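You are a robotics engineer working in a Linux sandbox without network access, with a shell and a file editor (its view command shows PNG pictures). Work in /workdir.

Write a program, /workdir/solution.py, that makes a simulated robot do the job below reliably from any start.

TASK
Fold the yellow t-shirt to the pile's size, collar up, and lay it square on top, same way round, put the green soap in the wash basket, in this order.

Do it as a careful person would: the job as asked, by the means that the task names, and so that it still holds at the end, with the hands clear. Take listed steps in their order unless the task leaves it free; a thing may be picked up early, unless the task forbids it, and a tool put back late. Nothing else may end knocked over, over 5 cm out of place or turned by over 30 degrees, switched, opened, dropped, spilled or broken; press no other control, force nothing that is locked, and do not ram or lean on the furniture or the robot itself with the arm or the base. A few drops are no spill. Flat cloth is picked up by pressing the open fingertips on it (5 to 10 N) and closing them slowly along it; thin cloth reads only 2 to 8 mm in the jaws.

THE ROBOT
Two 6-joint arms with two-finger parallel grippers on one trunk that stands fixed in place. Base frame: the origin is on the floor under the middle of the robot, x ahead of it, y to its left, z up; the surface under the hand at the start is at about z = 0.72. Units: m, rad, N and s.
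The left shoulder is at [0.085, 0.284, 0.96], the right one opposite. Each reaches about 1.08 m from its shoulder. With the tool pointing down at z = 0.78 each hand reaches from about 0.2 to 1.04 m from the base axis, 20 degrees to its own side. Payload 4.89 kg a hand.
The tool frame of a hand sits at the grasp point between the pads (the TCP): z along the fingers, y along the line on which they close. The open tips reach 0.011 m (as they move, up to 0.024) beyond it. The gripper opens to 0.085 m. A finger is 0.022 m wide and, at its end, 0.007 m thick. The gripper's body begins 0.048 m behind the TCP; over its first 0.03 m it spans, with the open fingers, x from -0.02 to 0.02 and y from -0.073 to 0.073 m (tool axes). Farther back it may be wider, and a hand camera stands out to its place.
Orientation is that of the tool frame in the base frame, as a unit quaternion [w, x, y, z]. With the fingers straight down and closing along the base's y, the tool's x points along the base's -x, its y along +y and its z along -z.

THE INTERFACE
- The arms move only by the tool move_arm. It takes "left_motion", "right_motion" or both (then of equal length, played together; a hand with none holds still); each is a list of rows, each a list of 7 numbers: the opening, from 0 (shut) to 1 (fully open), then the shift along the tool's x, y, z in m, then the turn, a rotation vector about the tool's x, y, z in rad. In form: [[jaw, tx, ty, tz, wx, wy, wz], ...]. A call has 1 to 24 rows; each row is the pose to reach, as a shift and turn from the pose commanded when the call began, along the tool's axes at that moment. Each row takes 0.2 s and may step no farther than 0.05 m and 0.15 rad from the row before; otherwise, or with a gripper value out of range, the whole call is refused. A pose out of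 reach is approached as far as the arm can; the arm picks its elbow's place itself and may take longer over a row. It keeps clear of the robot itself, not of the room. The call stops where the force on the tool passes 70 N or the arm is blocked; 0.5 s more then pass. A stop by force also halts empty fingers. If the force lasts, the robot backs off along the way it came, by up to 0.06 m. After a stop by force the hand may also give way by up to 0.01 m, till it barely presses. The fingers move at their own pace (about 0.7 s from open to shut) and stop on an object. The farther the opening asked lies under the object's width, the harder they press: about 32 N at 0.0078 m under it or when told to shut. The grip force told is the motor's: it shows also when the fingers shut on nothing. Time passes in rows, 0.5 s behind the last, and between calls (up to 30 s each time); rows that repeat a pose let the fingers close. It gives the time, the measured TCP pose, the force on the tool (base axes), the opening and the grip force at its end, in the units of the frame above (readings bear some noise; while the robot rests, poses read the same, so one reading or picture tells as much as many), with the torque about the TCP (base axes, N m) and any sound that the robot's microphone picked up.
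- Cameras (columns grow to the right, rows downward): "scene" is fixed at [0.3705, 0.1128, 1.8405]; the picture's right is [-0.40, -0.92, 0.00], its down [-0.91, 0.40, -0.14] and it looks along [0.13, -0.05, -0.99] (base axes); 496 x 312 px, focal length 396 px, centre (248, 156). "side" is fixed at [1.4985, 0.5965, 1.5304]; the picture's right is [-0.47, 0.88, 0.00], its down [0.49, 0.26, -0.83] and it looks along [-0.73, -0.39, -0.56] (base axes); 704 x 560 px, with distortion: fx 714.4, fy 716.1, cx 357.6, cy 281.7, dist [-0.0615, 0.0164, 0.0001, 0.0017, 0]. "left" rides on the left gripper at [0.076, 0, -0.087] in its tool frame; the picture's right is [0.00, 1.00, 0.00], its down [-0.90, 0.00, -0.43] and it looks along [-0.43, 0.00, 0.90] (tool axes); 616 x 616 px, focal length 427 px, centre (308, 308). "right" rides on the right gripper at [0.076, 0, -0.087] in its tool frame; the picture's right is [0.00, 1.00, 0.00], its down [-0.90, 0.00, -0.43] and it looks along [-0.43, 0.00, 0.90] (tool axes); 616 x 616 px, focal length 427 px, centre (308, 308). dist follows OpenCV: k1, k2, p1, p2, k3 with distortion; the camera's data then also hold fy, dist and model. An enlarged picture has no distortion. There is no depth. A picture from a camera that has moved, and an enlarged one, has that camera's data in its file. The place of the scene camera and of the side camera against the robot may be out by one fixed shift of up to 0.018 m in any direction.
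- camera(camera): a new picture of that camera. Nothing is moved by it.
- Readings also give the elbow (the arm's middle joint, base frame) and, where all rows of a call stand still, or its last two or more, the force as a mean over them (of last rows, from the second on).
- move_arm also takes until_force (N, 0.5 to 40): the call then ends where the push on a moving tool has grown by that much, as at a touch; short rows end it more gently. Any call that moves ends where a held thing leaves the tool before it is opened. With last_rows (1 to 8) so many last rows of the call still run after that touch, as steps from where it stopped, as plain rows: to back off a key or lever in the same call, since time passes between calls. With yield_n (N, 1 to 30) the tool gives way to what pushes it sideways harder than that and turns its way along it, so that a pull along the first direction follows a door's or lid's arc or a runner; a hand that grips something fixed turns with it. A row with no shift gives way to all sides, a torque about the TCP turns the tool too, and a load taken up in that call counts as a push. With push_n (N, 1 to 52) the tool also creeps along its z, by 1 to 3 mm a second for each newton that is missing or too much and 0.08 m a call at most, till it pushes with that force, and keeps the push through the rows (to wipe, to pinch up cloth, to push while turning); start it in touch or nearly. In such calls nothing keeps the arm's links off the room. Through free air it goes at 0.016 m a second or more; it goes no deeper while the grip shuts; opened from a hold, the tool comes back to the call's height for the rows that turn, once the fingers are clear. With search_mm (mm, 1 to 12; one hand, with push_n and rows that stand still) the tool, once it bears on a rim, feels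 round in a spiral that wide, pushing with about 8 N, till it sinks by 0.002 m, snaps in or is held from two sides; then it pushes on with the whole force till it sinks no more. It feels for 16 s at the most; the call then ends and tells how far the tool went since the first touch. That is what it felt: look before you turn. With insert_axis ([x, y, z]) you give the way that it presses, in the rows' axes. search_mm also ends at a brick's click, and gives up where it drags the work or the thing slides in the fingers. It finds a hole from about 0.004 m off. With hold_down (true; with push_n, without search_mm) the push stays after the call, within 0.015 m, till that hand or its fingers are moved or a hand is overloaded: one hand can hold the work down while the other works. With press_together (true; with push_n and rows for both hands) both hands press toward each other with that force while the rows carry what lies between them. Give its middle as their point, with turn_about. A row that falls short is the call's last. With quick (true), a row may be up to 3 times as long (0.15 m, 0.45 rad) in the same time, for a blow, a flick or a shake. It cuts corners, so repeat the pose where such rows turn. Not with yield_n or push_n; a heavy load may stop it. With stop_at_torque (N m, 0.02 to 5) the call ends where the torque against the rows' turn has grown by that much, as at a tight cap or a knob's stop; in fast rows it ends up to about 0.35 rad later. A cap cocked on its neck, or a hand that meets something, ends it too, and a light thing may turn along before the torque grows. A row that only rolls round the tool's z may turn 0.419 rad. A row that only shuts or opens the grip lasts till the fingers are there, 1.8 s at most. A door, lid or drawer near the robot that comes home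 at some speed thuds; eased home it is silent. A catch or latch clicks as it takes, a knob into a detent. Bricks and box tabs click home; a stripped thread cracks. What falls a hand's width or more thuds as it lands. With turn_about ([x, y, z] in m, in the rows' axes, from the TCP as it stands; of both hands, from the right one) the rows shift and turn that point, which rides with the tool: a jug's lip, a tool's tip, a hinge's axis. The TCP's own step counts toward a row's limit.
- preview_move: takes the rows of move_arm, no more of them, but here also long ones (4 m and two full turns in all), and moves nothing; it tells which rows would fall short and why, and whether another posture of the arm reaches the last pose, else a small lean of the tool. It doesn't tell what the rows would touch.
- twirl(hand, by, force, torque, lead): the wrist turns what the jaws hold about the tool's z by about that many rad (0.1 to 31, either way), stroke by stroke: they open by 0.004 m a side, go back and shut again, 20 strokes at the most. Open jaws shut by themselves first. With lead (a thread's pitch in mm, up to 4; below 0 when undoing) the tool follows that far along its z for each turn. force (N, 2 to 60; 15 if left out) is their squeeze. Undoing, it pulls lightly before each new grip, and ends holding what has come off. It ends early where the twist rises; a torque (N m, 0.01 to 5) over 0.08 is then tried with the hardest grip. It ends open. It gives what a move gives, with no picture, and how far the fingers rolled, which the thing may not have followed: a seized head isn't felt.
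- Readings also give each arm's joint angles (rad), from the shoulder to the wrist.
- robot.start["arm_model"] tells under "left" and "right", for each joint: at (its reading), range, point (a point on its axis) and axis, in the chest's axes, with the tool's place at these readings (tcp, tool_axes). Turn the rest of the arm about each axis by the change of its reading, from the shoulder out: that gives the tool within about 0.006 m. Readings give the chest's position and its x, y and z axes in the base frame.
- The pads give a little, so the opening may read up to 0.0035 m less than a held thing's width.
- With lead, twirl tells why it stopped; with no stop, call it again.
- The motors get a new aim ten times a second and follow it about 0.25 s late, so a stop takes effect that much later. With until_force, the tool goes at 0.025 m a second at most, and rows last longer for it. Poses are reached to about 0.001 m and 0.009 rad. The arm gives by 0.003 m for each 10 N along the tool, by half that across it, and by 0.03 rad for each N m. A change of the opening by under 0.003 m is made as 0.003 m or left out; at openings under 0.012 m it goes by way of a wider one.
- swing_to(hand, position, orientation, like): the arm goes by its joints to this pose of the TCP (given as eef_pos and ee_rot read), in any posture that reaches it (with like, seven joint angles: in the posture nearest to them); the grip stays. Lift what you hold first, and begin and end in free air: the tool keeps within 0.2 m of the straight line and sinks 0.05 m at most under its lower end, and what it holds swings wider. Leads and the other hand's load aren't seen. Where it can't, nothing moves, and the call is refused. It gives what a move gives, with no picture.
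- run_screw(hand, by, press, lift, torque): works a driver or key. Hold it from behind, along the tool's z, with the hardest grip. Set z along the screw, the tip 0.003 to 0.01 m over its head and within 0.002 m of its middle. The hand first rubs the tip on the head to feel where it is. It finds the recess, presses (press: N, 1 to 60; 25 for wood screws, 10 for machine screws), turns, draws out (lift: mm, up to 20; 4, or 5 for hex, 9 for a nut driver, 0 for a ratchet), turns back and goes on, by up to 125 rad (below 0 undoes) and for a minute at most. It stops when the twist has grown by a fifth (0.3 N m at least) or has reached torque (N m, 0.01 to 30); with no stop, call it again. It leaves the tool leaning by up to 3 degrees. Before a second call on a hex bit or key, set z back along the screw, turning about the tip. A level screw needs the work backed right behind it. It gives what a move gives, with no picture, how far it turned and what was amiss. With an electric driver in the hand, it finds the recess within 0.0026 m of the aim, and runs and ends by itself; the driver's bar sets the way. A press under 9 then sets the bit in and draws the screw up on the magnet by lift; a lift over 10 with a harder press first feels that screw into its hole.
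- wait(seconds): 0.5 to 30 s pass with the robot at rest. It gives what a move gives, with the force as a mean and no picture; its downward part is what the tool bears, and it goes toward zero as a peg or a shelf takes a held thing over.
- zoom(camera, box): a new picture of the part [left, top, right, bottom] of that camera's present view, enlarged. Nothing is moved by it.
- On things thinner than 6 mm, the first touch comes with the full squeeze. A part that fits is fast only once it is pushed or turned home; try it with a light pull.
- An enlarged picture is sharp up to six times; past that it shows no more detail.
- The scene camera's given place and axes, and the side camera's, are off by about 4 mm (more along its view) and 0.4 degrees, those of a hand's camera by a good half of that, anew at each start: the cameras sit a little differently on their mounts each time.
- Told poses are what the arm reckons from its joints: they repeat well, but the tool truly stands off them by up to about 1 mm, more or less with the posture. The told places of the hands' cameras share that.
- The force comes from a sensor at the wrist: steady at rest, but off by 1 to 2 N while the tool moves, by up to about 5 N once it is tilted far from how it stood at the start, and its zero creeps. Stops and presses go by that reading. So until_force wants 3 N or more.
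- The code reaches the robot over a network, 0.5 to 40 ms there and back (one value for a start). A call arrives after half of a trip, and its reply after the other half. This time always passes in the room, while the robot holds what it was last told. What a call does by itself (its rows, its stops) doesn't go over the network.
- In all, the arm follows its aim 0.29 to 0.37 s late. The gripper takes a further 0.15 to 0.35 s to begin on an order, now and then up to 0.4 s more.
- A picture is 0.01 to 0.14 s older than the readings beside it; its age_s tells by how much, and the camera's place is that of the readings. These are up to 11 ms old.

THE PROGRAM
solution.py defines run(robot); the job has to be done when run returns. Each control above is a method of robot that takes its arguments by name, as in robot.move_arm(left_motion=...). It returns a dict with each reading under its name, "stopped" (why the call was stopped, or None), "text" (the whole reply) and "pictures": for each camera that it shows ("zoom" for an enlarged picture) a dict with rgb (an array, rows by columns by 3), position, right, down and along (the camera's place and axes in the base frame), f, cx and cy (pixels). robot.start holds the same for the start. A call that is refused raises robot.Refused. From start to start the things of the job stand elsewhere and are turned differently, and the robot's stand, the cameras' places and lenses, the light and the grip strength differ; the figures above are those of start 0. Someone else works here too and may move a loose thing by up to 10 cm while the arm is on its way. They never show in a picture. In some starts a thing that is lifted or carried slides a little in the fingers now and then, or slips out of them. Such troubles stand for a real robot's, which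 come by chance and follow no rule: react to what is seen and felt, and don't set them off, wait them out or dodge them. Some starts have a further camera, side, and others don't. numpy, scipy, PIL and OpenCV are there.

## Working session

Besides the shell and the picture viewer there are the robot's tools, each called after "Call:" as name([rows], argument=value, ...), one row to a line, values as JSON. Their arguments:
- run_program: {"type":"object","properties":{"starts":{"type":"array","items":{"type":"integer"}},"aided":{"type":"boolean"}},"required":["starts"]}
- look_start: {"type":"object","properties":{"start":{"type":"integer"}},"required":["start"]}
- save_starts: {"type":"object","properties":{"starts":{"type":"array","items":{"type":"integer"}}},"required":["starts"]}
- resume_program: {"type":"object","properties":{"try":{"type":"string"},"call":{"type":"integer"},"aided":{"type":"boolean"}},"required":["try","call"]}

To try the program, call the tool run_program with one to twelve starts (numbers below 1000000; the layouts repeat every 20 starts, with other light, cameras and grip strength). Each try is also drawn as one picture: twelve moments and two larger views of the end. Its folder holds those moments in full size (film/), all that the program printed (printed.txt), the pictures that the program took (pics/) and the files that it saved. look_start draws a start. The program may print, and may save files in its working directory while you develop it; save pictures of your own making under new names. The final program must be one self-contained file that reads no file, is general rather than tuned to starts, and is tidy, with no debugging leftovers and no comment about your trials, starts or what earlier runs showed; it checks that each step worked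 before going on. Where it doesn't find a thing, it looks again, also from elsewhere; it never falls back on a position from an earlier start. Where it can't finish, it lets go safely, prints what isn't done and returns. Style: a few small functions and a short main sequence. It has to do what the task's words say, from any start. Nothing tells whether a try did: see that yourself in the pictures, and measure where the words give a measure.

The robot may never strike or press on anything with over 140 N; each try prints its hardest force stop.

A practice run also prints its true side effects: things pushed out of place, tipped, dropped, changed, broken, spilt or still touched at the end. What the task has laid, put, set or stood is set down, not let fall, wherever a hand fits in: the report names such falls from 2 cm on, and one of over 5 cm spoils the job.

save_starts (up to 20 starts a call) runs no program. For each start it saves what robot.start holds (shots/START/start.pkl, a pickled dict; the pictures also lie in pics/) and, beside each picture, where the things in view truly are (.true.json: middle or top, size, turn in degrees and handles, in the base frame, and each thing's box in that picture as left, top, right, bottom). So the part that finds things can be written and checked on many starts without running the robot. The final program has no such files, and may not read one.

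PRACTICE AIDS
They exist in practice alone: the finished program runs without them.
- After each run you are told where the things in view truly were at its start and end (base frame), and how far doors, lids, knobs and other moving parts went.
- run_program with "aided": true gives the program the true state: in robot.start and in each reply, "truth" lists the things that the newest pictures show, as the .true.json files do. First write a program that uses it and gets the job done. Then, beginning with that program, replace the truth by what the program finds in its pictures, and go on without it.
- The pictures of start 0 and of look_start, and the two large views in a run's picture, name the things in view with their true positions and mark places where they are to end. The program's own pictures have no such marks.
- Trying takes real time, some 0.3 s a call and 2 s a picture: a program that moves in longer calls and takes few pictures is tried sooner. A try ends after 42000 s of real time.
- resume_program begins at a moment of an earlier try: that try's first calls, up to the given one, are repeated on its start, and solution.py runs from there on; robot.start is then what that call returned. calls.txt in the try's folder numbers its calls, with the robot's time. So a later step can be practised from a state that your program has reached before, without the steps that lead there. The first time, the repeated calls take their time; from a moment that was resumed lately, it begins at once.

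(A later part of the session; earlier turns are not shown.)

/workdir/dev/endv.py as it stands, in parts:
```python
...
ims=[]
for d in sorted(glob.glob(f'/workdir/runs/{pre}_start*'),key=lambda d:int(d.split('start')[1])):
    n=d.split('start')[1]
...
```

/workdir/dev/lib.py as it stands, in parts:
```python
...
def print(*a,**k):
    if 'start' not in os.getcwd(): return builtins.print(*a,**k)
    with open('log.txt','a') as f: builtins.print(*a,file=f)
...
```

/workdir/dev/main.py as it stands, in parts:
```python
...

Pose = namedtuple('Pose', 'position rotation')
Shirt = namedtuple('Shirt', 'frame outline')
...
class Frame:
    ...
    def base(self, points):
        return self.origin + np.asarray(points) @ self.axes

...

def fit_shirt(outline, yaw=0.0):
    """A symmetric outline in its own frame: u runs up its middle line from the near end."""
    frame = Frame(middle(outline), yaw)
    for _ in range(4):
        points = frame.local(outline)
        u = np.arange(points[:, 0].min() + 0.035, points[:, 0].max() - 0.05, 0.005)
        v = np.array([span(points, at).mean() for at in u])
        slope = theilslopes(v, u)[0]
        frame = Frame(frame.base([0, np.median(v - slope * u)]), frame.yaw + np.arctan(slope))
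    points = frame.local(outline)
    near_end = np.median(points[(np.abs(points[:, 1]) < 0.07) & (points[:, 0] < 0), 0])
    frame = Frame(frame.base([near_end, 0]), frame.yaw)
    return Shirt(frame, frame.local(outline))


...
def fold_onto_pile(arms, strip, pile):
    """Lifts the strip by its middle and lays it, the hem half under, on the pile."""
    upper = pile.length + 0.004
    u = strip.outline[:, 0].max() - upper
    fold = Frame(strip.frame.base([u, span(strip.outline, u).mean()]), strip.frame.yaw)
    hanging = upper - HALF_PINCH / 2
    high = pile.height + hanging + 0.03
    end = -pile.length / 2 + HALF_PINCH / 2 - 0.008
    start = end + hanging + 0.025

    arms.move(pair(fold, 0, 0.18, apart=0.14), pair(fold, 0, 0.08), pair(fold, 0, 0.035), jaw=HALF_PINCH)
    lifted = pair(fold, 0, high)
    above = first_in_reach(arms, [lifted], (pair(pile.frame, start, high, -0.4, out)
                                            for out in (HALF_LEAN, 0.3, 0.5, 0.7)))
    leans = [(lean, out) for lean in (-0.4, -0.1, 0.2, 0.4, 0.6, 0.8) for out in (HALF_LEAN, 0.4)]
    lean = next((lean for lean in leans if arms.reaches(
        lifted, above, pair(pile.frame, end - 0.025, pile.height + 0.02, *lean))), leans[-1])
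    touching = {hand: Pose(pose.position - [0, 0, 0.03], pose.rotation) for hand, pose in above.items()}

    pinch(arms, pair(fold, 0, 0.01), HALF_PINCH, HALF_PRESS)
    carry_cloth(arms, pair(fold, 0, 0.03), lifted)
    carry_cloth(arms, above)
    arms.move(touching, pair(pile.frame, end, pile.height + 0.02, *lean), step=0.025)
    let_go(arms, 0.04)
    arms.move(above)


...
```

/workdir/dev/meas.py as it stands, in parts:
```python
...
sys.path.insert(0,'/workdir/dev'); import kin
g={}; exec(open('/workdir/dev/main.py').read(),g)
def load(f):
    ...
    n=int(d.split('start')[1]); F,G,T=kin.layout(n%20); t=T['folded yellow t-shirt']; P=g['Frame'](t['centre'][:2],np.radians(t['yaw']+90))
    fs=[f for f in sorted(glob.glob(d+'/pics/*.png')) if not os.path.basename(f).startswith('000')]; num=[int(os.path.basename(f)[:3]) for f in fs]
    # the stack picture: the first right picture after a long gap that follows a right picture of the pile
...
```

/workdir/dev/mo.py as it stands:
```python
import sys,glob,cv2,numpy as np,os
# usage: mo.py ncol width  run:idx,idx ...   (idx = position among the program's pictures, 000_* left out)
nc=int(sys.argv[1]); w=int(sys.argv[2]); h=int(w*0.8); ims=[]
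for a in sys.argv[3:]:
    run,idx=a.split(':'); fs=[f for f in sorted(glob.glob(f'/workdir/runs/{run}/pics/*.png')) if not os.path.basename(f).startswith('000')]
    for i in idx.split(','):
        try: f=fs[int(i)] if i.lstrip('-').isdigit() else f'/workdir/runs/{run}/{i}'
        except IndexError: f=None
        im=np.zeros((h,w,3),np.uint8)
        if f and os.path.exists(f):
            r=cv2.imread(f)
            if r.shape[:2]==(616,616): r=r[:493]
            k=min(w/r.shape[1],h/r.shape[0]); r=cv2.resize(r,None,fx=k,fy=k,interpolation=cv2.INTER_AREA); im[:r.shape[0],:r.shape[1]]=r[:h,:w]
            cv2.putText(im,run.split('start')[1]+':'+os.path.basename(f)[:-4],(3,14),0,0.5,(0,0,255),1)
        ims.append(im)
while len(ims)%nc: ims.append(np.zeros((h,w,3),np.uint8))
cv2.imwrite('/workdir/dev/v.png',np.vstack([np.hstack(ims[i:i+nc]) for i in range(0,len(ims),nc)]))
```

```bash
cd /workdir; cp dev/main.py dev/main_012.py; sed -i 's|end = -pile.length / 2 + HALF_PINCH / 2 - 0.008|end = -pile.length / 2 + HALF_PINCH / 2 - 0.005|' dev/main.py; diff dev/main_012.py dev/main.py; SRC=dev/main.py python dev/fake2.py 2 7 11 | grep -v w3; cp dev/main.py solution.py; python -m pyflakes solution.py 2>&1 | head
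```

```text
420c420
<     end = -pile.length / 2 + HALF_PINCH / 2 - 0.008
---
>     end = -pile.length / 2 + HALF_PINCH / 2 - 0.005
layout 2
  t=133 calls 64 soap [0.64 0.38 0.74]
layout 7
  t=135 calls 68 soap [0.54 0.33 0.74]
layout 11
  t=136 calls 66 soap [0.69 0.38 0.74]
python3.13: No module named pyflakes
```

Call:
run_program(starts=[6002,6003,6004,6005,6006,6008,6010,6011,6007,6016,6014,6018])

```text
start 6002: the program ran to its end; ended at 179 s after 118 calls; force stops 0; side effects: none; picture: runs/013_start6002/film.png
truly, at the start (base frame, m): yellow t-shirt middle [0.584, -0.011, 0.722], its own corners (two of the hem, then the upper outer ends) [[0.347, 0.148, 0.722], [0.358, -0.185, 0.722], [0.707, -0.259, 0.723], [0.69, 0.245, 0.723]], the middle of its top edge [0.787, -0.004, 0.722], 100% lying open; green soap middle [0.747, -0.363, 0.738], turned -34.0 degrees; wash basket top [0.64, 0.38, 0.726], turned -90.0 degrees; wash basket middle [0.64, 0.38, 0.75], turned -90.0 degrees; folded yellow t-shirt middle [0.465, -0.451, 0.751], turned -113.0 degrees; folded yellow t-shirt middle [0.47, -0.457, 0.73], turned -115.0 degrees
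truly, at the end (base frame, m): yellow t-shirt middle [0.454, -0.439, 0.776], its own corners (two of the hem, then the upper outer ends) [[0.536, -0.463, 0.771], [0.515, -0.488, 0.774], [0.519, -0.401, 0.782], [0.501, -0.446, 0.776]], the middle of its top edge [0.563, -0.48, 0.763], 27% lying open; green soap middle [0.638, 0.378, 0.744], turned -33.0 degrees; wash basket top [0.64, 0.38, 0.726], turned -90.0 degrees; folded yellow t-shirt middle [0.465, -0.451, 0.751], turned -113.0 degrees; folded yellow t-shirt middle [0.47, -0.457, 0.73], turned -115.0 degrees; wash basket middle [0.64, 0.38, 0.75], turned -90.0 degrees

start 6003: the program ran to its end; ended at 177 s after 100 calls; force stops 0; side effects: none; picture: runs/013_start6003/film.png
truly, at the start (base frame, m): yellow t-shirt middle [0.563, -0.014, 0.722], its own corners (two of the hem, then the upper outer ends) [[0.333, 0.154, 0.722], [0.33, -0.179, 0.722], [0.676, -0.267, 0.723], [0.68, 0.237, 0.723]], the middle of its top edge [0.766, -0.015, 0.722], 100% lying open; green soap middle [0.743, -0.336, 0.738], turned -96.0 degrees; wash basket top [0.64, 0.38, 0.726], turned -90.0 degrees; wash basket middle [0.64, 0.38, 0.75], turned -90.0 degrees; folded yellow t-shirt middle [0.498, -0.425, 0.751], turned -113.0 degrees; folded yellow t-shirt middle [0.503, -0.432, 0.73], turned -116.0 degrees
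truly, at the end (base frame, m): yellow t-shirt middle [0.488, -0.424, 0.776], its own corners (two of the hem, then the upper outer ends) [[0.587, -0.446, 0.771], [0.569, -0.506, 0.769], [0.543, -0.376, 0.782], [0.525, -0.454, 0.772]], the middle of its top edge [0.591, -0.467, 0.765], 26% lying open; green soap middle [0.638, 0.38, 0.744], turned -96.0 degrees; wash basket top [0.64, 0.38, 0.726], turned -90.0 degrees; folded yellow t-shirt middle [0.498, -0.425, 0.751], turned -113.0 degrees; folded yellow t-shirt middle [0.503, -0.432, 0.73], turned -116.0 degrees; wash basket middle [0.64, 0.38, 0.75], turned -90.0 degrees

start 6004: the program ran to its end; ended at 182 s after 103 calls; force stops 0; side effects: none; picture: runs/013_start6004/film.png
truly, at the start (base frame, m): yellow t-shirt middle [0.499, 0.043, 0.722], its own corners (two of the hem, then the upper outer ends) [[0.268, 0.21, 0.722], [0.267, -0.123, 0.722], [0.613, -0.21, 0.723], [0.614, 0.295, 0.723]], the middle of its top edge [0.702, 0.043, 0.722], 100% lying open; green soap middle [0.636, -0.355, 0.738], turned -80.0 degrees; wash basket top [0.59, 0.43, 0.726], turned -90.0 degrees; wash basket middle [0.59, 0.43, 0.75], turned -90.0 degrees; folded yellow t-shirt middle [0.407, -0.399, 0.751], turned -91.0 degrees; folded yellow t-shirt middle [0.417, -0.409, 0.73], turned -94.0 degrees
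truly, at the end (base frame, m): yellow t-shirt middle [0.398, -0.397, 0.775], its own corners (two of the hem, then the upper outer ends) [[0.505, -0.352, 0.769], [0.5, -0.448, 0.768], [0.443, -0.345, 0.777], [0.443, -0.394, 0.767]], the middle of its top edge [0.51, -0.404, 0.765], 27% lying open; green soap middle [0.59, 0.431, 0.744], turned -80.0 degrees; wash basket top [0.59, 0.43, 0.726], turned -90.0 degrees; folded yellow t-shirt middle [0.407, -0.399, 0.751], turned -91.0 degrees; wash basket middle [0.59, 0.43, 0.75], turned -90.0 degrees; folded yellow t-shirt middle [0.417, -0.409, 0.73], turned -94.0 degrees

start 6005: the program ran to its end; ended at 192 s after 115 calls; force stops 0; side effects: none; picture: runs/013_start6005/film.png
truly, at the start (base frame, m): yellow t-shirt middle [0.603, -0.056, 0.722], its own corners (two of the hem, then the upper outer ends) [[0.372, 0.111, 0.722], [0.371, -0.222, 0.722], [0.717, -0.309, 0.723], [0.718, 0.196, 0.723]], the middle of its top edge [0.806, -0.057, 0.722], 100% lying open; green soap middle [0.859, -0.45, 0.738], turned 48.0 degrees; wash basket top [0.69, 0.33, 0.726], turned -90.0 degrees; wash basket middle [0.69, 0.33, 0.75], turned -90.0 degrees; folded yellow t-shirt middle [0.514, -0.459, 0.751], turned -91.0 degrees; folded yellow t-shirt middle [0.525, -0.469, 0.73], turned -94.0 degrees
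truly, at the end (base frame, m): yellow t-shirt middle [0.498, -0.46, 0.777], its own corners (two of the hem, then the upper outer ends) [[0.598, -0.449, 0.772], [0.591, -0.49, 0.767], [0.546, -0.407, 0.784], [0.53, -0.458, 0.769]], the middle of its top edge [0.61, -0.468, 0.764], 27% lying open; green soap middle [0.691, 0.33, 0.744], turned 48.0 degrees; wash basket top [0.69, 0.33, 0.726], turned -90.0 degrees; folded yellow t-shirt middle [0.514, -0.459, 0.751], turned -91.0 degrees; folded yellow t-shirt middle [0.525, -0.469, 0.73], turned -94.0 degrees; wash basket middle [0.69, 0.33, 0.75], turned -90.0 degrees

start 6006: the program ran to its end; ended at 180 s after 111 calls; force stops 0; side effects: none; picture: runs/013_start6006/film.png
truly, at the start (base frame, m): yellow t-shirt middle [0.628, -0.055, 0.722], its own corners (two of the hem, then the upper outer ends) [[0.398, 0.114, 0.722], [0.395, -0.219, 0.722], [0.74, -0.309, 0.723], [0.745, 0.196, 0.723]], the middle of its top edge [0.831, -0.057, 0.722], 100% lying open; green soap middle [0.809, -0.52, 0.738], turned -113.0 degrees; wash basket top [0.69, 0.33, 0.726], turned -90.0 degrees; folded yellow t-shirt middle [0.574, -0.497, 0.751], turned -81.0 degrees; folded yellow t-shirt middle [0.587, -0.498, 0.73], turned -84.0 degrees; wash basket middle [0.69, 0.33, 0.75], turned -90.0 degrees
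truly, at the end (base frame, m): yellow t-shirt middle [0.563, -0.498, 0.776], its own corners (two of the hem, then the upper outer ends) [[0.655, -0.46, 0.767], [0.671, -0.534, 0.767], [0.593, -0.43, 0.779], [0.607, -0.513, 0.769]], the middle of its top edge [0.677, -0.481, 0.763], 26% lying open; green soap middle [0.689, 0.331, 0.744], turned -112.0 degrees; wash basket top [0.69, 0.33, 0.726], turned -90.0 degrees; folded yellow t-shirt middle [0.574, -0.497, 0.751], turned -81.0 degrees; folded yellow t-shirt middle [0.587, -0.498, 0.73], turned -84.0 degrees; wash basket middle [0.69, 0.33, 0.75], turned -90.0 degrees

start 6008: the program ran to its end; ended at 181 s after 109 calls; force stops 0; side effects: none; picture: runs/013_start6008/film.png
truly, at the start (base frame, m): yellow t-shirt middle [0.427, -0.014, 0.722], its own corners (two of the hem, then the upper outer ends) [[0.204, 0.163, 0.722], [0.188, -0.17, 0.722], [0.53, -0.272, 0.723], [0.554, 0.232, 0.723]], the middle of its top edge [0.63, -0.024, 0.722], 100% lying open; green soap middle [0.751, -0.361, 0.738], turned 90.0 degrees; wash basket top [0.54, 0.38, 0.726], turned -90.0 degrees; wash basket middle [0.54, 0.38, 0.75], turned -90.0 degrees; folded yellow t-shirt middle [0.432, -0.402, 0.751], turned -95.0 degrees; folded yellow t-shirt middle [0.442, -0.415, 0.73], turned -97.0 degrees
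truly, at the end (base frame, m): yellow t-shirt middle [0.42, -0.399, 0.774], its own corners (two of the hem, then the upper outer ends) [[0.522, -0.369, 0.771], [0.514, -0.451, 0.768], [0.465, -0.353, 0.776], [0.458, -0.404, 0.774]], the middle of its top edge [0.533, -0.414, 0.763], 27% lying open; green soap middle [0.539, 0.381, 0.744], turned 89.0 degrees; wash basket top [0.54, 0.38, 0.726], turned -90.0 degrees; folded yellow t-shirt middle [0.432, -0.402, 0.751], turned -95.0 degrees; wash basket middle [0.54, 0.38, 0.75], turned -90.0 degrees; folded yellow t-shirt middle [0.442, -0.415, 0.73], turned -97.0 degrees

start 6010: the program ran to its end; ended at 232 s after 140 calls; force stops 0; side effects: none; picture: runs/013_start6010/film.png
truly, at the start (base frame, m): yellow t-shirt middle [0.601, -0.02, 0.722], its own corners (two of the hem, then the upper outer ends) [[0.37, 0.147, 0.722], [0.37, -0.186, 0.722], [0.716, -0.272, 0.723], [0.716, 0.232, 0.723]], the middle of its top edge [0.804, -0.02, 0.722], 100% lying open; green soap middle [0.73, -0.393, 0.738], turned -100.0 degrees; wash basket top [0.69, 0.38, 0.726], turned -90.0 degrees; folded yellow t-shirt middle [0.492, -0.407, 0.751], turned -101.0 degrees; folded yellow t-shirt middle [0.5, -0.421, 0.73], turned -103.0 degrees; wash basket middle [0.69, 0.38, 0.75], turned -90.0 degrees
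truly, at the end (base frame, m): yellow t-shirt middle [0.48, -0.404, 0.776], its own corners (two of the hem, then the upper outer ends) [[0.579, -0.403, 0.769], [0.575, -0.447, 0.768], [0.53, -0.355, 0.786], [0.533, -0.409, 0.782]], the middle of its top edge [0.587, -0.428, 0.764], 27% lying open; green soap middle [0.692, 0.38, 0.744], turned -97.0 degrees; wash basket top [0.69, 0.38, 0.726], turned -90.0 degrees; folded yellow t-shirt middle [0.492, -0.407, 0.751], turned -101.0 degrees; folded yellow t-shirt middle [0.5, -0.421, 0.73], turned -103.0 degrees; wash basket middle [0.69, 0.38, 0.75], turned -90.0 degrees

start 6011: the program ran to its end; ended at 182 s after 104 calls; force stops 0; side effects: none; picture: runs/013_start6011/film.png
truly, at the start (base frame, m): yellow t-shirt middle [0.569, -0.014, 0.722], its own corners (two of the hem, then the upper outer ends) [[0.341, 0.156, 0.722], [0.335, -0.177, 0.722], [0.679, -0.268, 0.723], [0.688, 0.236, 0.723]], the middle of its top edge [0.772, -0.018, 0.722], 100% lying open; green soap middle [0.697, -0.388, 0.738], turned -60.0 degrees; wash basket top [0.69, 0.38, 0.726], turned -90.0 degrees; wash basket middle [0.69, 0.38, 0.75], turned -90.0 degrees; folded yellow t-shirt middle [0.485, -0.448, 0.751], turned -82.0 degrees; folded yellow t-shirt middle [0.499, -0.45, 0.73], turned -85.0 degrees
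truly, at the end (base frame, m): yellow t-shirt middle [0.474, -0.448, 0.775], its own corners (two of the hem, then the upper outer ends) [[0.572, -0.392, 0.769], [0.576, -0.45, 0.769], [0.512, -0.394, 0.779], [0.522, -0.462, 0.777]], the middle of its top edge [0.585, -0.443, 0.768], 27% lying open; green soap middle [0.692, 0.382, 0.744], turned -60.0 degrees; wash basket top [0.69, 0.38, 0.726], turned -90.0 degrees; folded yellow t-shirt middle [0.485, -0.448, 0.751], turned -82.0 degrees; folded yellow t-shirt middle [0.499, -0.45, 0.73], turned -85.0 degrees; wash basket middle [0.69, 0.38, 0.75], turned -90.0 degrees

start 6007: the program ran to its end; ended at 177 s after 113 calls; force stops 0; side effects: none; picture: runs/013_start6007/film.png
truly, at the start (base frame, m): yellow t-shirt middle [0.451, -0.07, 0.722], its own corners (two of the hem, then the upper outer ends) [[0.22, 0.097, 0.722], [0.22, -0.236, 0.722], [0.566, -0.322, 0.723], [0.566, 0.182, 0.723]], the middle of its top edge [0.654, -0.07, 0.722], 100% lying open; green soap middle [0.708, -0.349, 0.738], turned 144.0 degrees; wash basket top [0.54, 0.33, 0.726], turned -90.0 degrees; wash basket middle [0.54, 0.33, 0.75], turned -90.0 degrees; folded yellow t-shirt middle [0.331, -0.493, 0.751], turned -80.0 degrees; folded yellow t-shirt middle [0.344, -0.493, 0.73], turned -83.0 degrees
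truly, at the end (base frame, m): yellow t-shirt middle [0.317, -0.497, 0.776], its own corners (two of the hem, then the upper outer ends) [[0.391, -0.41, 0.766], [0.403, -0.526, 0.767], [0.365, -0.436, 0.781], [0.357, -0.494, 0.773]], the middle of its top edge [0.438, -0.484, 0.763], 28% lying open; green soap middle [0.539, 0.329, 0.744], turned 144.0 degrees; wash basket top [0.54, 0.33, 0.726], turned -90.0 degrees; wash basket middle [0.54, 0.33, 0.75], turned -90.0 degrees; folded yellow t-shirt middle [0.331, -0.493, 0.751], turned -80.0 degrees; folded yellow t-shirt middle [0.344, -0.493, 0.73], turned -83.0 degrees

start 6016: the program ran to its end; ended at 175 s after 103 calls; force stops 0; side effects: none; picture: runs/013_start6016/film.png
truly, at the start (base frame, m): yellow t-shirt middle [0.612, -0.011, 0.722], its own corners (two of the hem, then the upper outer ends) [[0.382, 0.158, 0.722], [0.379, -0.175, 0.722], [0.724, -0.265, 0.723], [0.729, 0.24, 0.723]], the middle of its top edge [0.815, -0.013, 0.722], 100% lying open; green soap middle [0.705, -0.328, 0.738], turned -149.0 degrees; wash basket top [0.69, 0.38, 0.726], turned -90.0 degrees; folded yellow t-shirt middle [0.497, -0.415, 0.751], turned -87.0 degrees; wash basket middle [0.69, 0.38, 0.75], turned -90.0 degrees; folded yellow t-shirt middle [0.509, -0.421, 0.73], turned -90.0 degrees
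truly, at the end (base frame, m): yellow t-shirt middle [0.484, -0.421, 0.773], its own corners (two of the hem, then the upper outer ends) [[0.584, -0.354, 0.766], [0.591, -0.496, 0.765], [0.521, -0.363, 0.775], [0.528, -0.437, 0.766]], the middle of its top edge [0.6, -0.415, 0.763], 29% lying open; green soap middle [0.69, 0.381, 0.744], turned -148.0 degrees; wash basket top [0.69, 0.38, 0.726], turned -90.0 degrees; folded yellow t-shirt middle [0.497, -0.415, 0.751], turned -87.0 degrees; folded yellow t-shirt middle [0.509, -0.421, 0.73], turned -90.0 degrees; wash basket middle [0.69, 0.38, 0.75], turned -90.0 degrees

start 6014: the program ran to its end; ended at 202 s after 128 calls; force stops 0; side effects: none; picture: runs/013_start6014/film.png
truly, at the start (base frame, m): yellow t-shirt middle [0.501, 0.08, 0.722], its own corners (two of the hem, then the upper outer ends) [[0.27, 0.247, 0.722], [0.27, -0.086, 0.722], [0.616, -0.172, 0.723], [0.616, 0.332, 0.723]], the middle of its top edge [0.704, 0.08, 0.722], 100% lying open; green soap middle [0.739, -0.18, 0.738], turned 24.0 degrees; wash basket top [0.59, 0.48, 0.726], turned -90.0 degrees; wash basket middle [0.59, 0.48, 0.75], turned -90.0 degrees; folded yellow t-shirt middle [0.513, -0.348, 0.751], turned -80.0 degrees; folded yellow t-shirt middle [0.526, -0.347, 0.73], turned -83.0 degrees
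truly, at the end (base frame, m): yellow t-shirt middle [0.506, -0.349, 0.774], its own corners (two of the hem, then the upper outer ends) [[0.598, -0.304, 0.772], [0.612, -0.364, 0.769], [0.537, -0.291, 0.777], [0.562, -0.341, 0.776]], the middle of its top edge [0.618, -0.343, 0.766], 28% lying open; green soap middle [0.588, 0.483, 0.744], turned 24.0 degrees; wash basket top [0.59, 0.48, 0.726], turned -90.0 degrees; folded yellow t-shirt middle [0.513, -0.348, 0.751], turned -80.0 degrees; wash basket middle [0.59, 0.48, 0.75], turned -90.0 degrees; folded yellow t-shirt middle [0.526, -0.347, 0.73], turned -83.0 degrees

start 6018: the program ran to its end; ended at 221 s after 135 calls; force stops 0; side effects: none; picture: runs/013_start6018/film.png
truly, at the start (base frame, m): yellow t-shirt middle [0.551, 0.03, 0.722], its own corners (two of the hem, then the upper outer ends) [[0.32, 0.197, 0.722], [0.32, -0.136, 0.722], [0.666, -0.222, 0.723], [0.666, 0.282, 0.723]], the middle of its top edge [0.754, 0.03, 0.722], 100% lying open; green soap middle [0.754, -0.318, 0.738], turned -105.0 degrees; wash basket top [0.64, 0.43, 0.726], turned -90.0 degrees; wash basket middle [0.64, 0.43, 0.75], turned -90.0 degrees; folded yellow t-shirt middle [0.448, -0.385, 0.751], turned -85.0 degrees; folded yellow t-shirt middle [0.461, -0.389, 0.73], turned -88.0 degrees
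truly, at the end (base frame, m): yellow t-shirt middle [0.441, -0.385, 0.774], its own corners (two of the hem, then the upper outer ends) [[0.542, -0.324, 0.767], [0.546, -0.425, 0.769], [0.476, -0.331, 0.775], [0.486, -0.385, 0.767]], the middle of its top edge [0.552, -0.379, 0.764], 28% lying open; green soap middle [0.638, 0.43, 0.744], turned -106.0 degrees; wash basket top [0.64, 0.43, 0.726], turned -90.0 degrees; folded yellow t-shirt middle [0.448, -0.385, 0.751], turned -85.0 degrees; folded yellow t-shirt middle [0.461, -0.389, 0.73], turned -88.0 degrees; wash basket middle [0.64, 0.43, 0.75], turned -90.0 degrees
```

```bash
cd /workdir; cat runs/013_*/printed.txt; python dev/meas.py 013 | sed 's/pile seen.*| //'; for d in runs/013_*; do echo -n "${d#*start} "; awk '{printf "%s", substr($4,1,1)} END{print ""}' $d/calls.txt | tr m . ; done
```

```text
6002 stack u [-118, 118] v [-86, 102] size [235, 189] yaw 1.5 spans [[-83, 95], [-83, 100], [-86, 102]] fill 0.89 pile 0.90 over 8
6003 stack u [-114, 116] v [-93, 83] size [230, 177] yaw 0.7 spans [[-93, 77], [-91, 81], [-93, 83]] fill 0.90 pile 0.90 over 2
6004 stack u [-112, 116] v [-95, 96] size [228, 192] yaw -1.0 spans [[-81, 90], [-87, 89], [-95, 95]] fill 0.87 pile 0.90 over 2
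6005 stack u [-123, 106] v [-100, 91] size [229, 188] yaw -2.4 spans [[-87, 90], [-95, 89], [-99, 88]] fill 0.90 pile 0.90 over 8
6006 stack u [-113, 118] v [-94, 92] size [230, 186] yaw -0.6 spans [[-83, 87], [-90, 90], [-94, 91]] fill 0.90 pile 0.90 over 3
6007 stack u [-122, 119] v [-102, 92] size [240, 194] yaw 0.1 spans [[-90, 84], [-97, 86], [-102, 91]] fill 0.87 pile 0.90 over 7
6008 stack u [-116, 113] v [-97, 98] size [228, 195] yaw -0.3 spans [[-87, 91], [-94, 91], [-96, 98]] fill 0.89 pile 0.90 over 3
6010 stack u [-119, 111] v [-92, 99] size [228, 191] yaw 0.1 spans [[-87, 90], [-89, 97], [-91, 98]] fill 0.90 pile 0.90 over 4
6011 stack u [-113, 112] v [-97, 101] size [225, 198] yaw 1.6 spans [[-85, 91], [-93, 95], [-97, 101]] fill 0.88 pile 0.90 over 6
6014 stack u [-111, 117] v [-102, 95] size [228, 196] yaw -0.5 spans [[-87, 90], [-96, 89], [-101, 95]] fill 0.88 pile 0.90 over 7
6016 stack u [-120, 113] v [-118, 93] size [231, 211] yaw -1.4 spans [[-94, 78], [-107, 85], [-118, 93]] fill 0.83 pile 0.90 over 23
6018 stack u [-108, 117] v [-98, 95] size [224, 194] yaw -0.3 spans [[-87, 89], [-92, 88], [-98, 95]] fill 0.88 pile 0.91 over 4
6002 p.c...p.cp.c.........p.c.........p.cp.c.pppppppp...w........p.cp.cp.c..c.......p.cp.cp..c.p.cp.cp.cp..c........p.cp.c.
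6003 p.c...p.cp.c.........p.c.........p.cp.c.pppppp..........p.cp.cp.c..c.......p.cp.cp..c........p.cp.c.
6004 p.c...p.cp.c.........p.c.........p.cp.c.pppppp..........p.cp.cp.cp.c..c.......p.cp.cp..c........p.cp.c.
6005 p.cp.c...p.cp.cp.c.........p.c.........p.cp.c.pppppp...w........p.cp.cp.cp.cpp.c..c.......p.cp.cp..c........p.cp.c.
6006 p.cp.c...p.cp.cp.c.........p.c.........p.cp.c.pppppp..........p.cp.cp.cp.cp.c..c......p.cp.cp..c........p.cp.c.
6007 p.cp.c...p.cp.cp.c.........p.c.........p.cp.c.pppppppppp..........p.cp.cp.cp.c..c.......p.cp.cp..c........p.cp.c.
6008 p.c...p.cp.cp.cp.c.........p.c.........p.cp.c.pppppp..........p.cp.cp.cp.c..c.......p.cp.cp..c........p.cp.c.
6010 p.c...p.cp.c.........p.c.........p.cp.c.ppppp..........p.cp.cp.cp.cp.c..c.......p.cp.cp..c...w..p.cp.cp.cp..c...w..p.cp.cp..c........p.cp.c.
6011 p.c...p.cp.c.........p.c.........p.cp.c.ppppp..........p.cp.cp.cp.cp.c..c......p.cp.cp..c........p.cp.c.
6014 p.cp.c...p.cp.cp.c.........p.c.........p.cp.c.pppp..........p.cp.cp.cp.cp.c..c......p.cp.cp..c...w..p.cp.cp.cp..c........p.cp.c.
6016 p.c...p.cp.c.........p.c.........p.cp.c.pppp..........p.cp.cp.cp.cp.c..c......p.cp.cp..c........p.cp.c.
6018 p.c...p.cp.c.........p.c.........p.cp.c.pppp..........p.cp.cp.c..c......p.cp.cp..c...w..p.cp.cp.cp..c...w..p.cp.cp.cp..c........p.cp.c.
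```

View /workdir/dev/v.png

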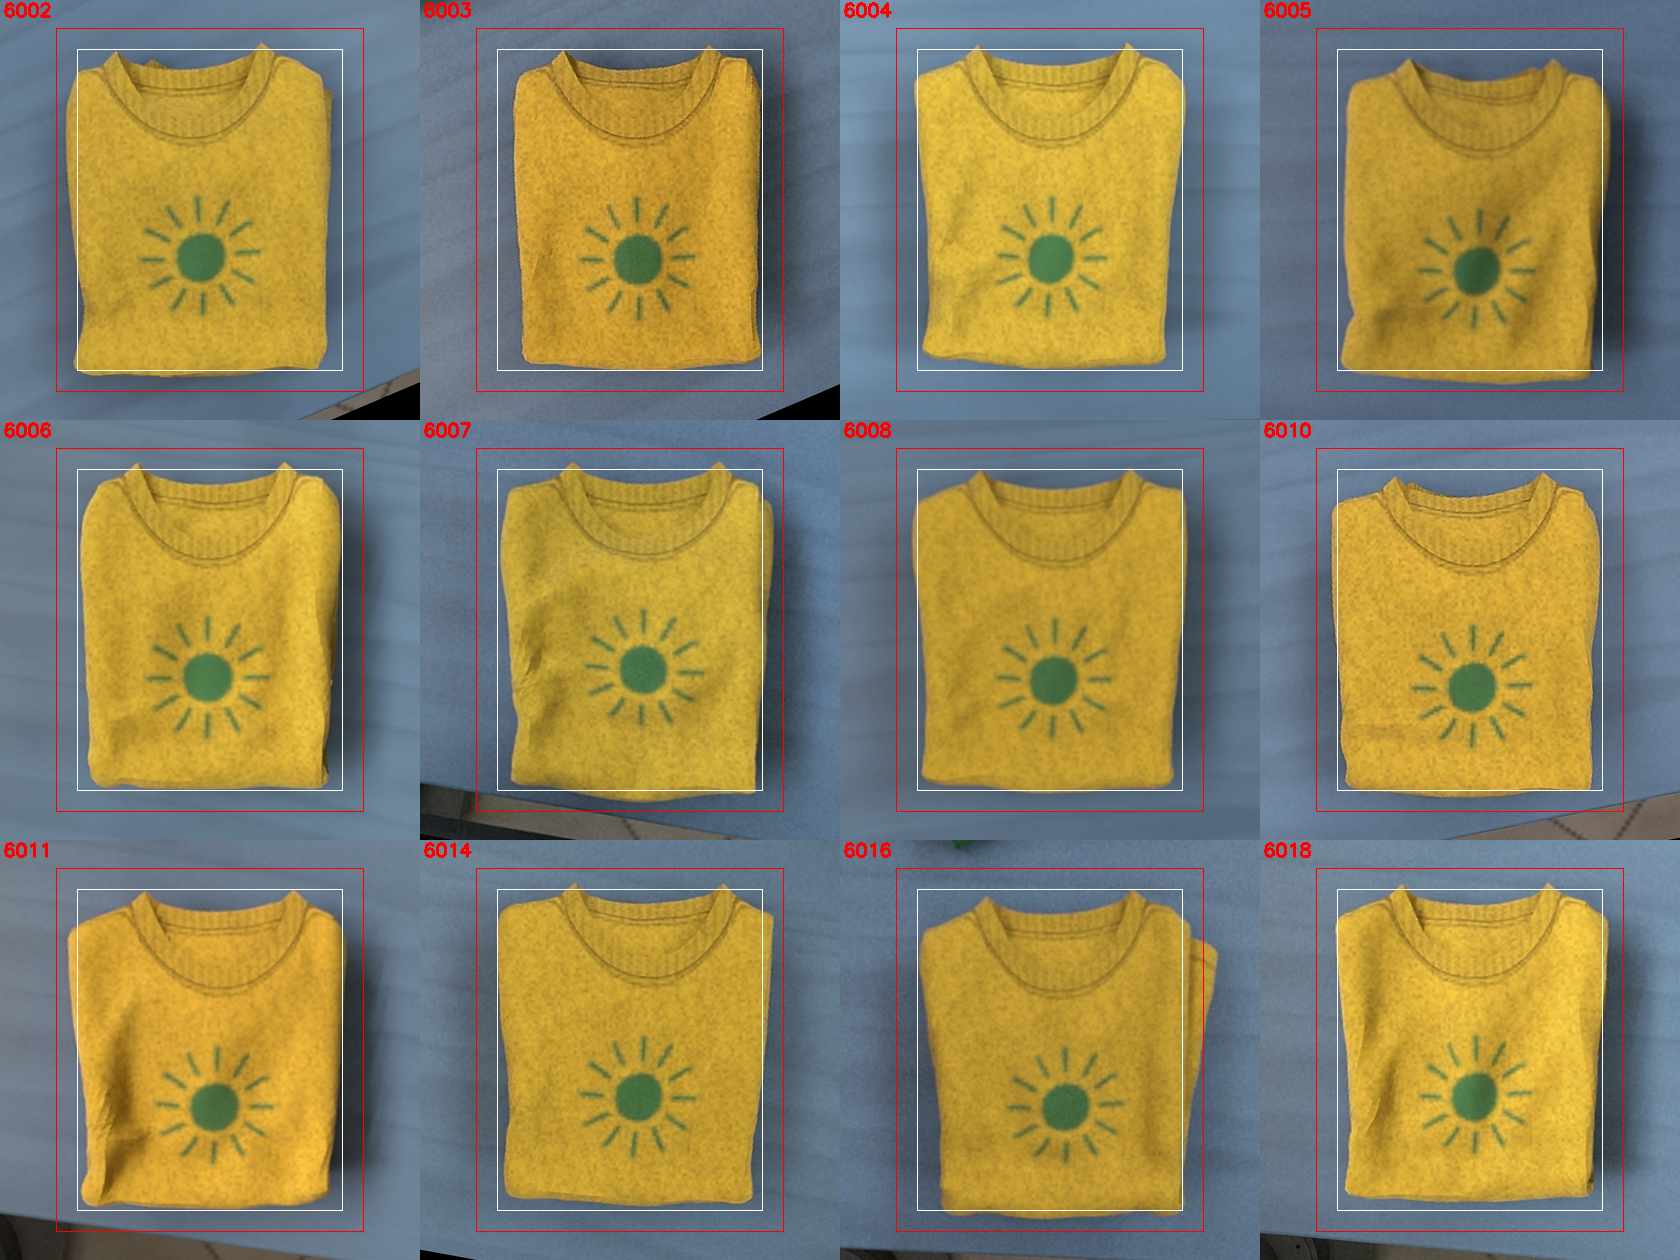

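```bash
cd /workdir; cat > dev/strip.py <<'EOF'
# usage: strip.py PREFIX.. : rectified strip after both side folds and its spans
import sys,glob,cv2,json,numpy as np,os
g={}; exec(open('/workdir/dev/main.py').read(),g)
def load(f):
    p=json.load(open(f[:-3]+'json')); p['rgb']=cv2.imread(f)[:,:,::-1].copy(); return p
mm=lambda x:np.round(np.array(x)*1000).astype(int).tolist()
ims=[]; K=900; W=280; H=460
for pre in sys.argv[1:]:
  for d in sorted(glob.glob(f'/workdir/runs/{pre}_start*'),key=lambda d:int(d.split('start')[1])):
    n=int(d.split('start')[1])
    fs=[f for f in sorted(glob.glob(d+'/pics/*.png')) if not os.path.basename(f).startswith('000') and 'zoom' not in f]; num=[int(os.path.basename(f)[:3]) for f in fs]
    k=next(i for i in range(4,len(fs)) if 'right' in fs[i] and 'right' in fs[i-1] and num[i]-num[i-1]>14)
    while 'left' not in fs[k]: k-=1
    p=load(fs[k]); o=max(g['patches'](p,'yellow',0.006,(0.06,0.25)),key=lambda x:len(x[0]))[0]; F,P=g['fit_shirt'](o)
    print(n,'len',mm(P[:,0].max()),[mm(g['span'](P,u)) for u in (0.02,0.06,0.12,0.22,0.3,0.38)])
    yy,xx=np.mgrid[:H,:W]; uv=np.stack([0.22+(H/2-yy)/K,(W/2-xx)/K],-1).reshape(-1,2); X=np.c_[F.base(uv),np.full(len(uv),0.726)]-p['position']
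    z=X@p['along']; mx=(p['cx']+p['f']*(X@p['right'])/z-.5).reshape(H,W).astype(np.float32); my=(p['cy']+p['f']*(X@p['down'])/z-.5).reshape(H,W).astype(np.float32)
    im=cv2.remap(p['rgb'][:,:,::-1].copy(),mx,my,cv2.INTER_CUBIC)
    for v in(-0.09,0.09): cv2.line(im,(int(W/2+K*v),0),(int(W/2+K*v),H),(255,255,255),1)
    cv2.putText(im,str(n),(3,16),0,0.6,(0,0,255),2); ims.append(im)
while len(ims)%6: ims.append(np.zeros((H,W,3),np.uint8))
cv2.imwrite('/workdir/dev/v.png',np.vstack([np.hstack(ims[i:i+6]) for i in range(0,len(ims),6)]))
EOF
python dev/strip.py 012; python dev/strip.py 013
```

```text
5012 len 437 [[-93, 93], [-93, 92], [-91, 91], [-90, 90], [-89, 89], [-91, 89]]
5013 len 439 [[-94, 91], [-93, 92], [-90, 92], [-89, 88], [-89, 89], [-90, 90]]
5014 len 442 [[-89, 88], [-87, 86], [-85, 86], [-85, 85], [-85, 85], [-86, 86]]
5015 len 432 [[-91, 102], [-90, 88], [-89, 89], [-89, 88], [-89, 88], [-88, 89]]
5016 len 437 [[-97, 91], [-93, 91], [-89, 89], [-87, 87], [-86, 87], [-89, 88]]
5017 len 439 [[-91, 91], [-89, 90], [-89, 89], [-90, 88], [-89, 89], [-92, 94]]
5018 len 437 [[-94, 90], [-89, 89], [-87, 87], [-86, 86], [-85, 84], [-87, 88]]
5019 len 444 [[-93, 92], [-92, 90], [-88, 89], [-87, 87], [-85, 86], [-87, 87]]
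5020 len 438 [[-93, 92], [-92, 90], [-87, 88], [-85, 85], [-85, 84], [-87, 86]]
5021 len 437 [[-88, 89], [-87, 88], [-88, 88], [-88, 87], [-88, 88], [-89, 91]]
5027 len 439 [[-93, 90], [-92, 89], [-89, 90], [-88, 88], [-87, 88], [-90, 90]]
5029 len 444 [[-94, 92], [-90, 90], [-88, 88], [-86, 87], [-86, 87], [-89, 88]]
6002 len 437 [[-94, 91], [-91, 92], [-89, 90], [-87, 87], [-85, 85], [-86, 86]]
6003 len 435 [[-91, 91], [-91, 91], [-89, 90], [-87, 85], [-84, 83], [-84, 85]]
6004 len 437 [[-94, 91], [-91, 89], [-87, 88], [-86, 86], [-85, 85], [-87, 87]]
6005 len 437 [[-95, 92], [-93, 90], [-89, 89], [-87, 87], [-86, 86], [-87, 87]]
6006 len 440 [[-91, 92], [-90, 89], [-87, 87], [-86, 86], [-85, 85], [-86, 85]]
6007 len 435 [[-94, 91], [-90, 89], [-87, 88], [-87, 87], [-87, 87], [-90, 89]]
6008 len 437 [[-95, 91], [-93, 90], [-90, 90], [-90, 90], [-89, 89], [-91, 90]]
6010 len 440 [[-92, 94], [-91, 91], [-90, 90], [-90, 89], [-88, 87], [-88, 92]]
6011 len 439 [[-92, 92], [-91, 91], [-91, 91], [-89, 89], [-90, 89], [-91, 91]]
6014 len 437 [[-93, 88], [-91, 89], [-88, 89], [-88, 88], [-88, 88], [-90, 90]]
6016 len 434 [[-90, 91], [-90, 90], [-88, 89], [-87, 87], [-86, 86], [-88, 87]]
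6018 len 438 [[-98, 97], [-95, 94], [-91, 91], [-90, 91], [-89, 87], [-89, 89]]
```

View /workdir/dev/v.png

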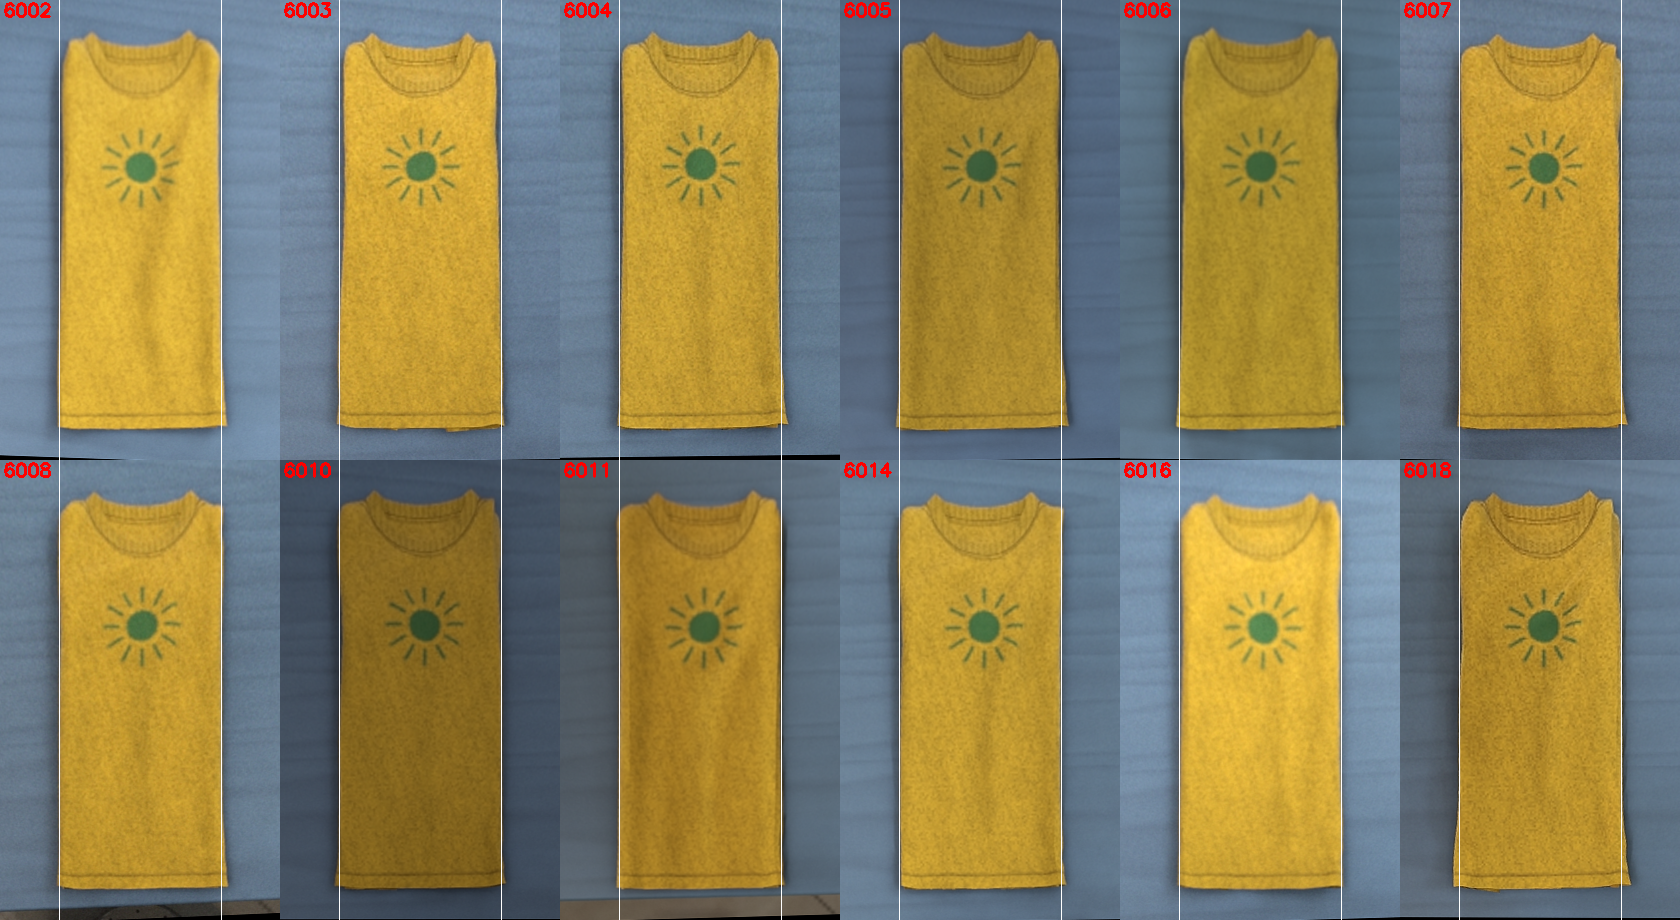

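```bash
cd /workdir; cat > dev/hang.py <<'EOF'
import sys,glob,re,ast,itertools
for pre in sys.argv[1:]:
  for d in sorted(glob.glob(f'/workdir/runs/{pre}_start*'),key=lambda d:int(d.split('start')[1])):
    L=list(itertools.islice(open(d+'/log.txt'),200)); 
    try: i=next(k for k,l in enumerate(L) if l.startswith('## strip outline'))
    except StopIteration: continue
    out=[]
    for l in L[i:]:
        o=re.findall(r'o=([\d.]+)',l)
        if l.startswith('##') and 'own' in l:
            own=ast.literal_eval(re.search(r'own (\[\[.*?\]\])',l)[1]); ol=ast.literal_eval(re.search(r'outline (\[\[.*?\]\])',l)[1]); tag=l.split()[1]
            if tag=='strip': out.append('strip hem %d'%(own[0][1]-own[1][1]))
            elif tag=='hang': out.append('hang %s %s'%(own[0][:2],own[1][:2]))
            elif tag=='end': out.append('END hem %d,%d v %d..%d'%(own[0][1],own[1][1],min(p[1] for p in ol),max(p[1] for p in ol))); break
        elif l.startswith('m grip<pinch') and 'push_n' not in l or l.startswith('m carry'): out.append('/'.join(o)+('!' if 'STOP' in l else ''))
    print(d.split('start')[1],' '.join(out).replace(', ',','))
EOF
python dev/hang.py 009 011
```

```text
2000 strip hem 73 7.2/8.0 7.2/7.2 hang [-4,45] [-13,-32] 6.8/7.2 hang [142,43] [135,-25] END hem 50,-35 v -89..103
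2003 strip hem 67 8.4/8.4 8.0/8.0 hang [-2,66] [-1,-43] 8.0/7.6 hang [158,18] [133,-39] END hem 39,-42 v -89..89
2005 strip hem 58 7.3/7.7 7.3/7.3 hang [-16,87] [-5,-45] 7.3/7.3 hang [135,39] [132,-42] END hem 66,-45 v -103..92
2010 strip hem 66 6.8/7.6 6.8/7.2 hang [-11,83] [-7,-22] 6.4/7.2 hang [125,69] [140,-18] END hem 87,-28 v -98..109
2011 strip hem 58 8.4/7.3 7.7/6.6 hang [-22,34] [-3,-46] 7.3/6.6 hang [109,23] [134,-42] END hem 15,-55 v -99..84
2012 strip hem 47 8.9/7.2 7.6/6.7 hang [-21,43] [-10,-25] 7.6/6.5 hang [121,41] [135,-18] END hem 44,-27 v -89..95
2013 strip hem 41 7.5/8.5 7.5/8.5 hang [-14,44] [-8,-22] 7.5/8.5 hang [113,26] [130,-19] END hem 31,-18 v -87..103
2015 strip hem 72 8.2/9.0 8.2/8.6 hang [-14,39] [2,-43] 8.2/8.6 hang [126,38] [139,-40] END hem 41,-46 v -92..98
2016 strip hem 58 8.6/8.2 7.4/7.4 hang [-10,45] [-8,-31] 7.4/7.4 hang [130,40] [130,-31] END hem 42,-40 v -96..81
2018 strip hem 57 6.7/6.7 6.5/6.7 hang [-5,44] [-11,-41] 6.5/6.5 hang [129,42] [134,-46] END hem 52,-50 v -64..104
2019 strip hem 70 7.2/8.4 7.2/8.0 hang [-15,61] [-13,-21] 7.2/8.0 hang [126,45] [123,-20] END hem 49,-20 v -86..93
2022 strip hem 75 8.1/8.1 7.6/7.3 hang [-2,69] [1,-35] 7.6/6.7 hang [143,33] [122,-30] END hem 50,-40 v -94..94
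4000 strip hem 71 8.4/7.7 8.4/7.7 hang [-6,69] [3,-50] 8.0/7.7 hang [124,65] [136,-45] END hem 73,-54 v -97..103
4001 strip hem 69 8.0/8.4 8.0/7.6 hang [-13,54] [-4,-29] 7.6/7.6 hang [130,48] [141,-26] END hem 53,-34 v -91..99
4002 strip hem 114 8.6/8.6 7.4/8.2 hang [-8,52] [-6,-60] 7.0/7.4 hang [126,29] [137,-53] END hem 34,-63 v -91..98
4003 strip hem 55 8.0/6.8 7.2/6.8 hang [-5,41] [-7,-33] 7.2/6.8 hang [138,1] [111,-30] END hem 29,-38 v -98..84
4004 strip hem 66 7.8/7.8 7.0/6.7 hang [-4,68] [-8,-32] 7.0/6.7 hang [131,63] [133,-30] END hem 73,-34 v -96..94
4005 strip hem 128 7.7/7.7 7.1/7.7 hang [2,56] [-21,-11] 7.1/7.1 hang [139,51] [120,-9] END hem 53,-24 v -98..96
4006 strip hem 70 8.3/7.7 7.7/7.0 hang [-6,52] [1,-52] 7.0/7.0 hang [147,1] [132,-43] END hem 15,-59 v -102..99
4007 strip hem 60 7.6/6.9 7.3/6.9 hang [-5,40] [6,-43] 7.3/6.9 hang [137,36] [135,-42] END hem 37,-58 v -106..84
4008 strip hem 65 7.6/8.5 7.1/8.5 hang [-13,42] [-4,-42] 7.1/7.6 hang [120,39] [137,-35] END hem 40,-43 v -97..97
4009 strip hem 119 7.3/8.5 6.7/7.3 hang [-1,61] [-3,-17] 6.7/7.3 hang [137,58] [136,-11] END hem 59,-24 v -103..88
4010 strip hem 58 6.7/7.8 6.7/7.0 hang [-4,29] [-12,-20] 6.7/7.0 hang [130,0] [117,-23] END hem 11,-24 v -85..95
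4011 strip hem 81 7.5/7.2 7.5/6.9 hang [-2,78] [6,-13] 7.5/6.9 hang [139,49] [135,-12] END hem 55,-20 v -89..93
```

```bash
cd /workdir; ls runs/013_start6016/film; sed -n 38,62p runs/013_start6016/calls.txt | tr '\n' ';'; python dev/mo.py 4 420 011_start4000:$(ls runs/011_start4000/pics/*zoom.png | tail -7 | head -6 | sed 's|.*/pics|pics|' | tr '\n' ',')pics/none 011_start4010:$(ls runs/011_start4010/pics/*zoom.png | tail -6 | head -5 | sed 's|.*/pics|pics|' | tr '\n' ',' | sed 's/,$//')
```

```text
00_0s.png
01_14s.png
02_28s.png
03_47s.png
04_58s.png
05_70s.png
06_89s.png
07_102s.png
08_115s.png
09_141s.png
10_160s.png
11_175s.png
38 73.0 s move_arm;39 73.0 s camera;40 76.8 s move_arm;41 76.8 s preview_move;42 76.8 s preview_move;43 76.8 s preview_move;44 76.8 s preview_move;45 77.7 s move_arm;46 80.2 s move_arm;47 88.8 s move_arm;48 90.5 s move_arm;49 92.7 s move_arm;50 96.3 s move_arm;51 99.7 s move_arm;52 101.1 s move_arm;53 102.2 s move_arm;54 104.1 s move_arm;55 104.1 s preview_move;56 108.5 s move_arm;57 108.5 s camera;58 108.6 s preview_move;59 110.1 s move_arm;60 110.1 s camera;61 110.2 s preview_move;62 111.2 s move_arm;
```

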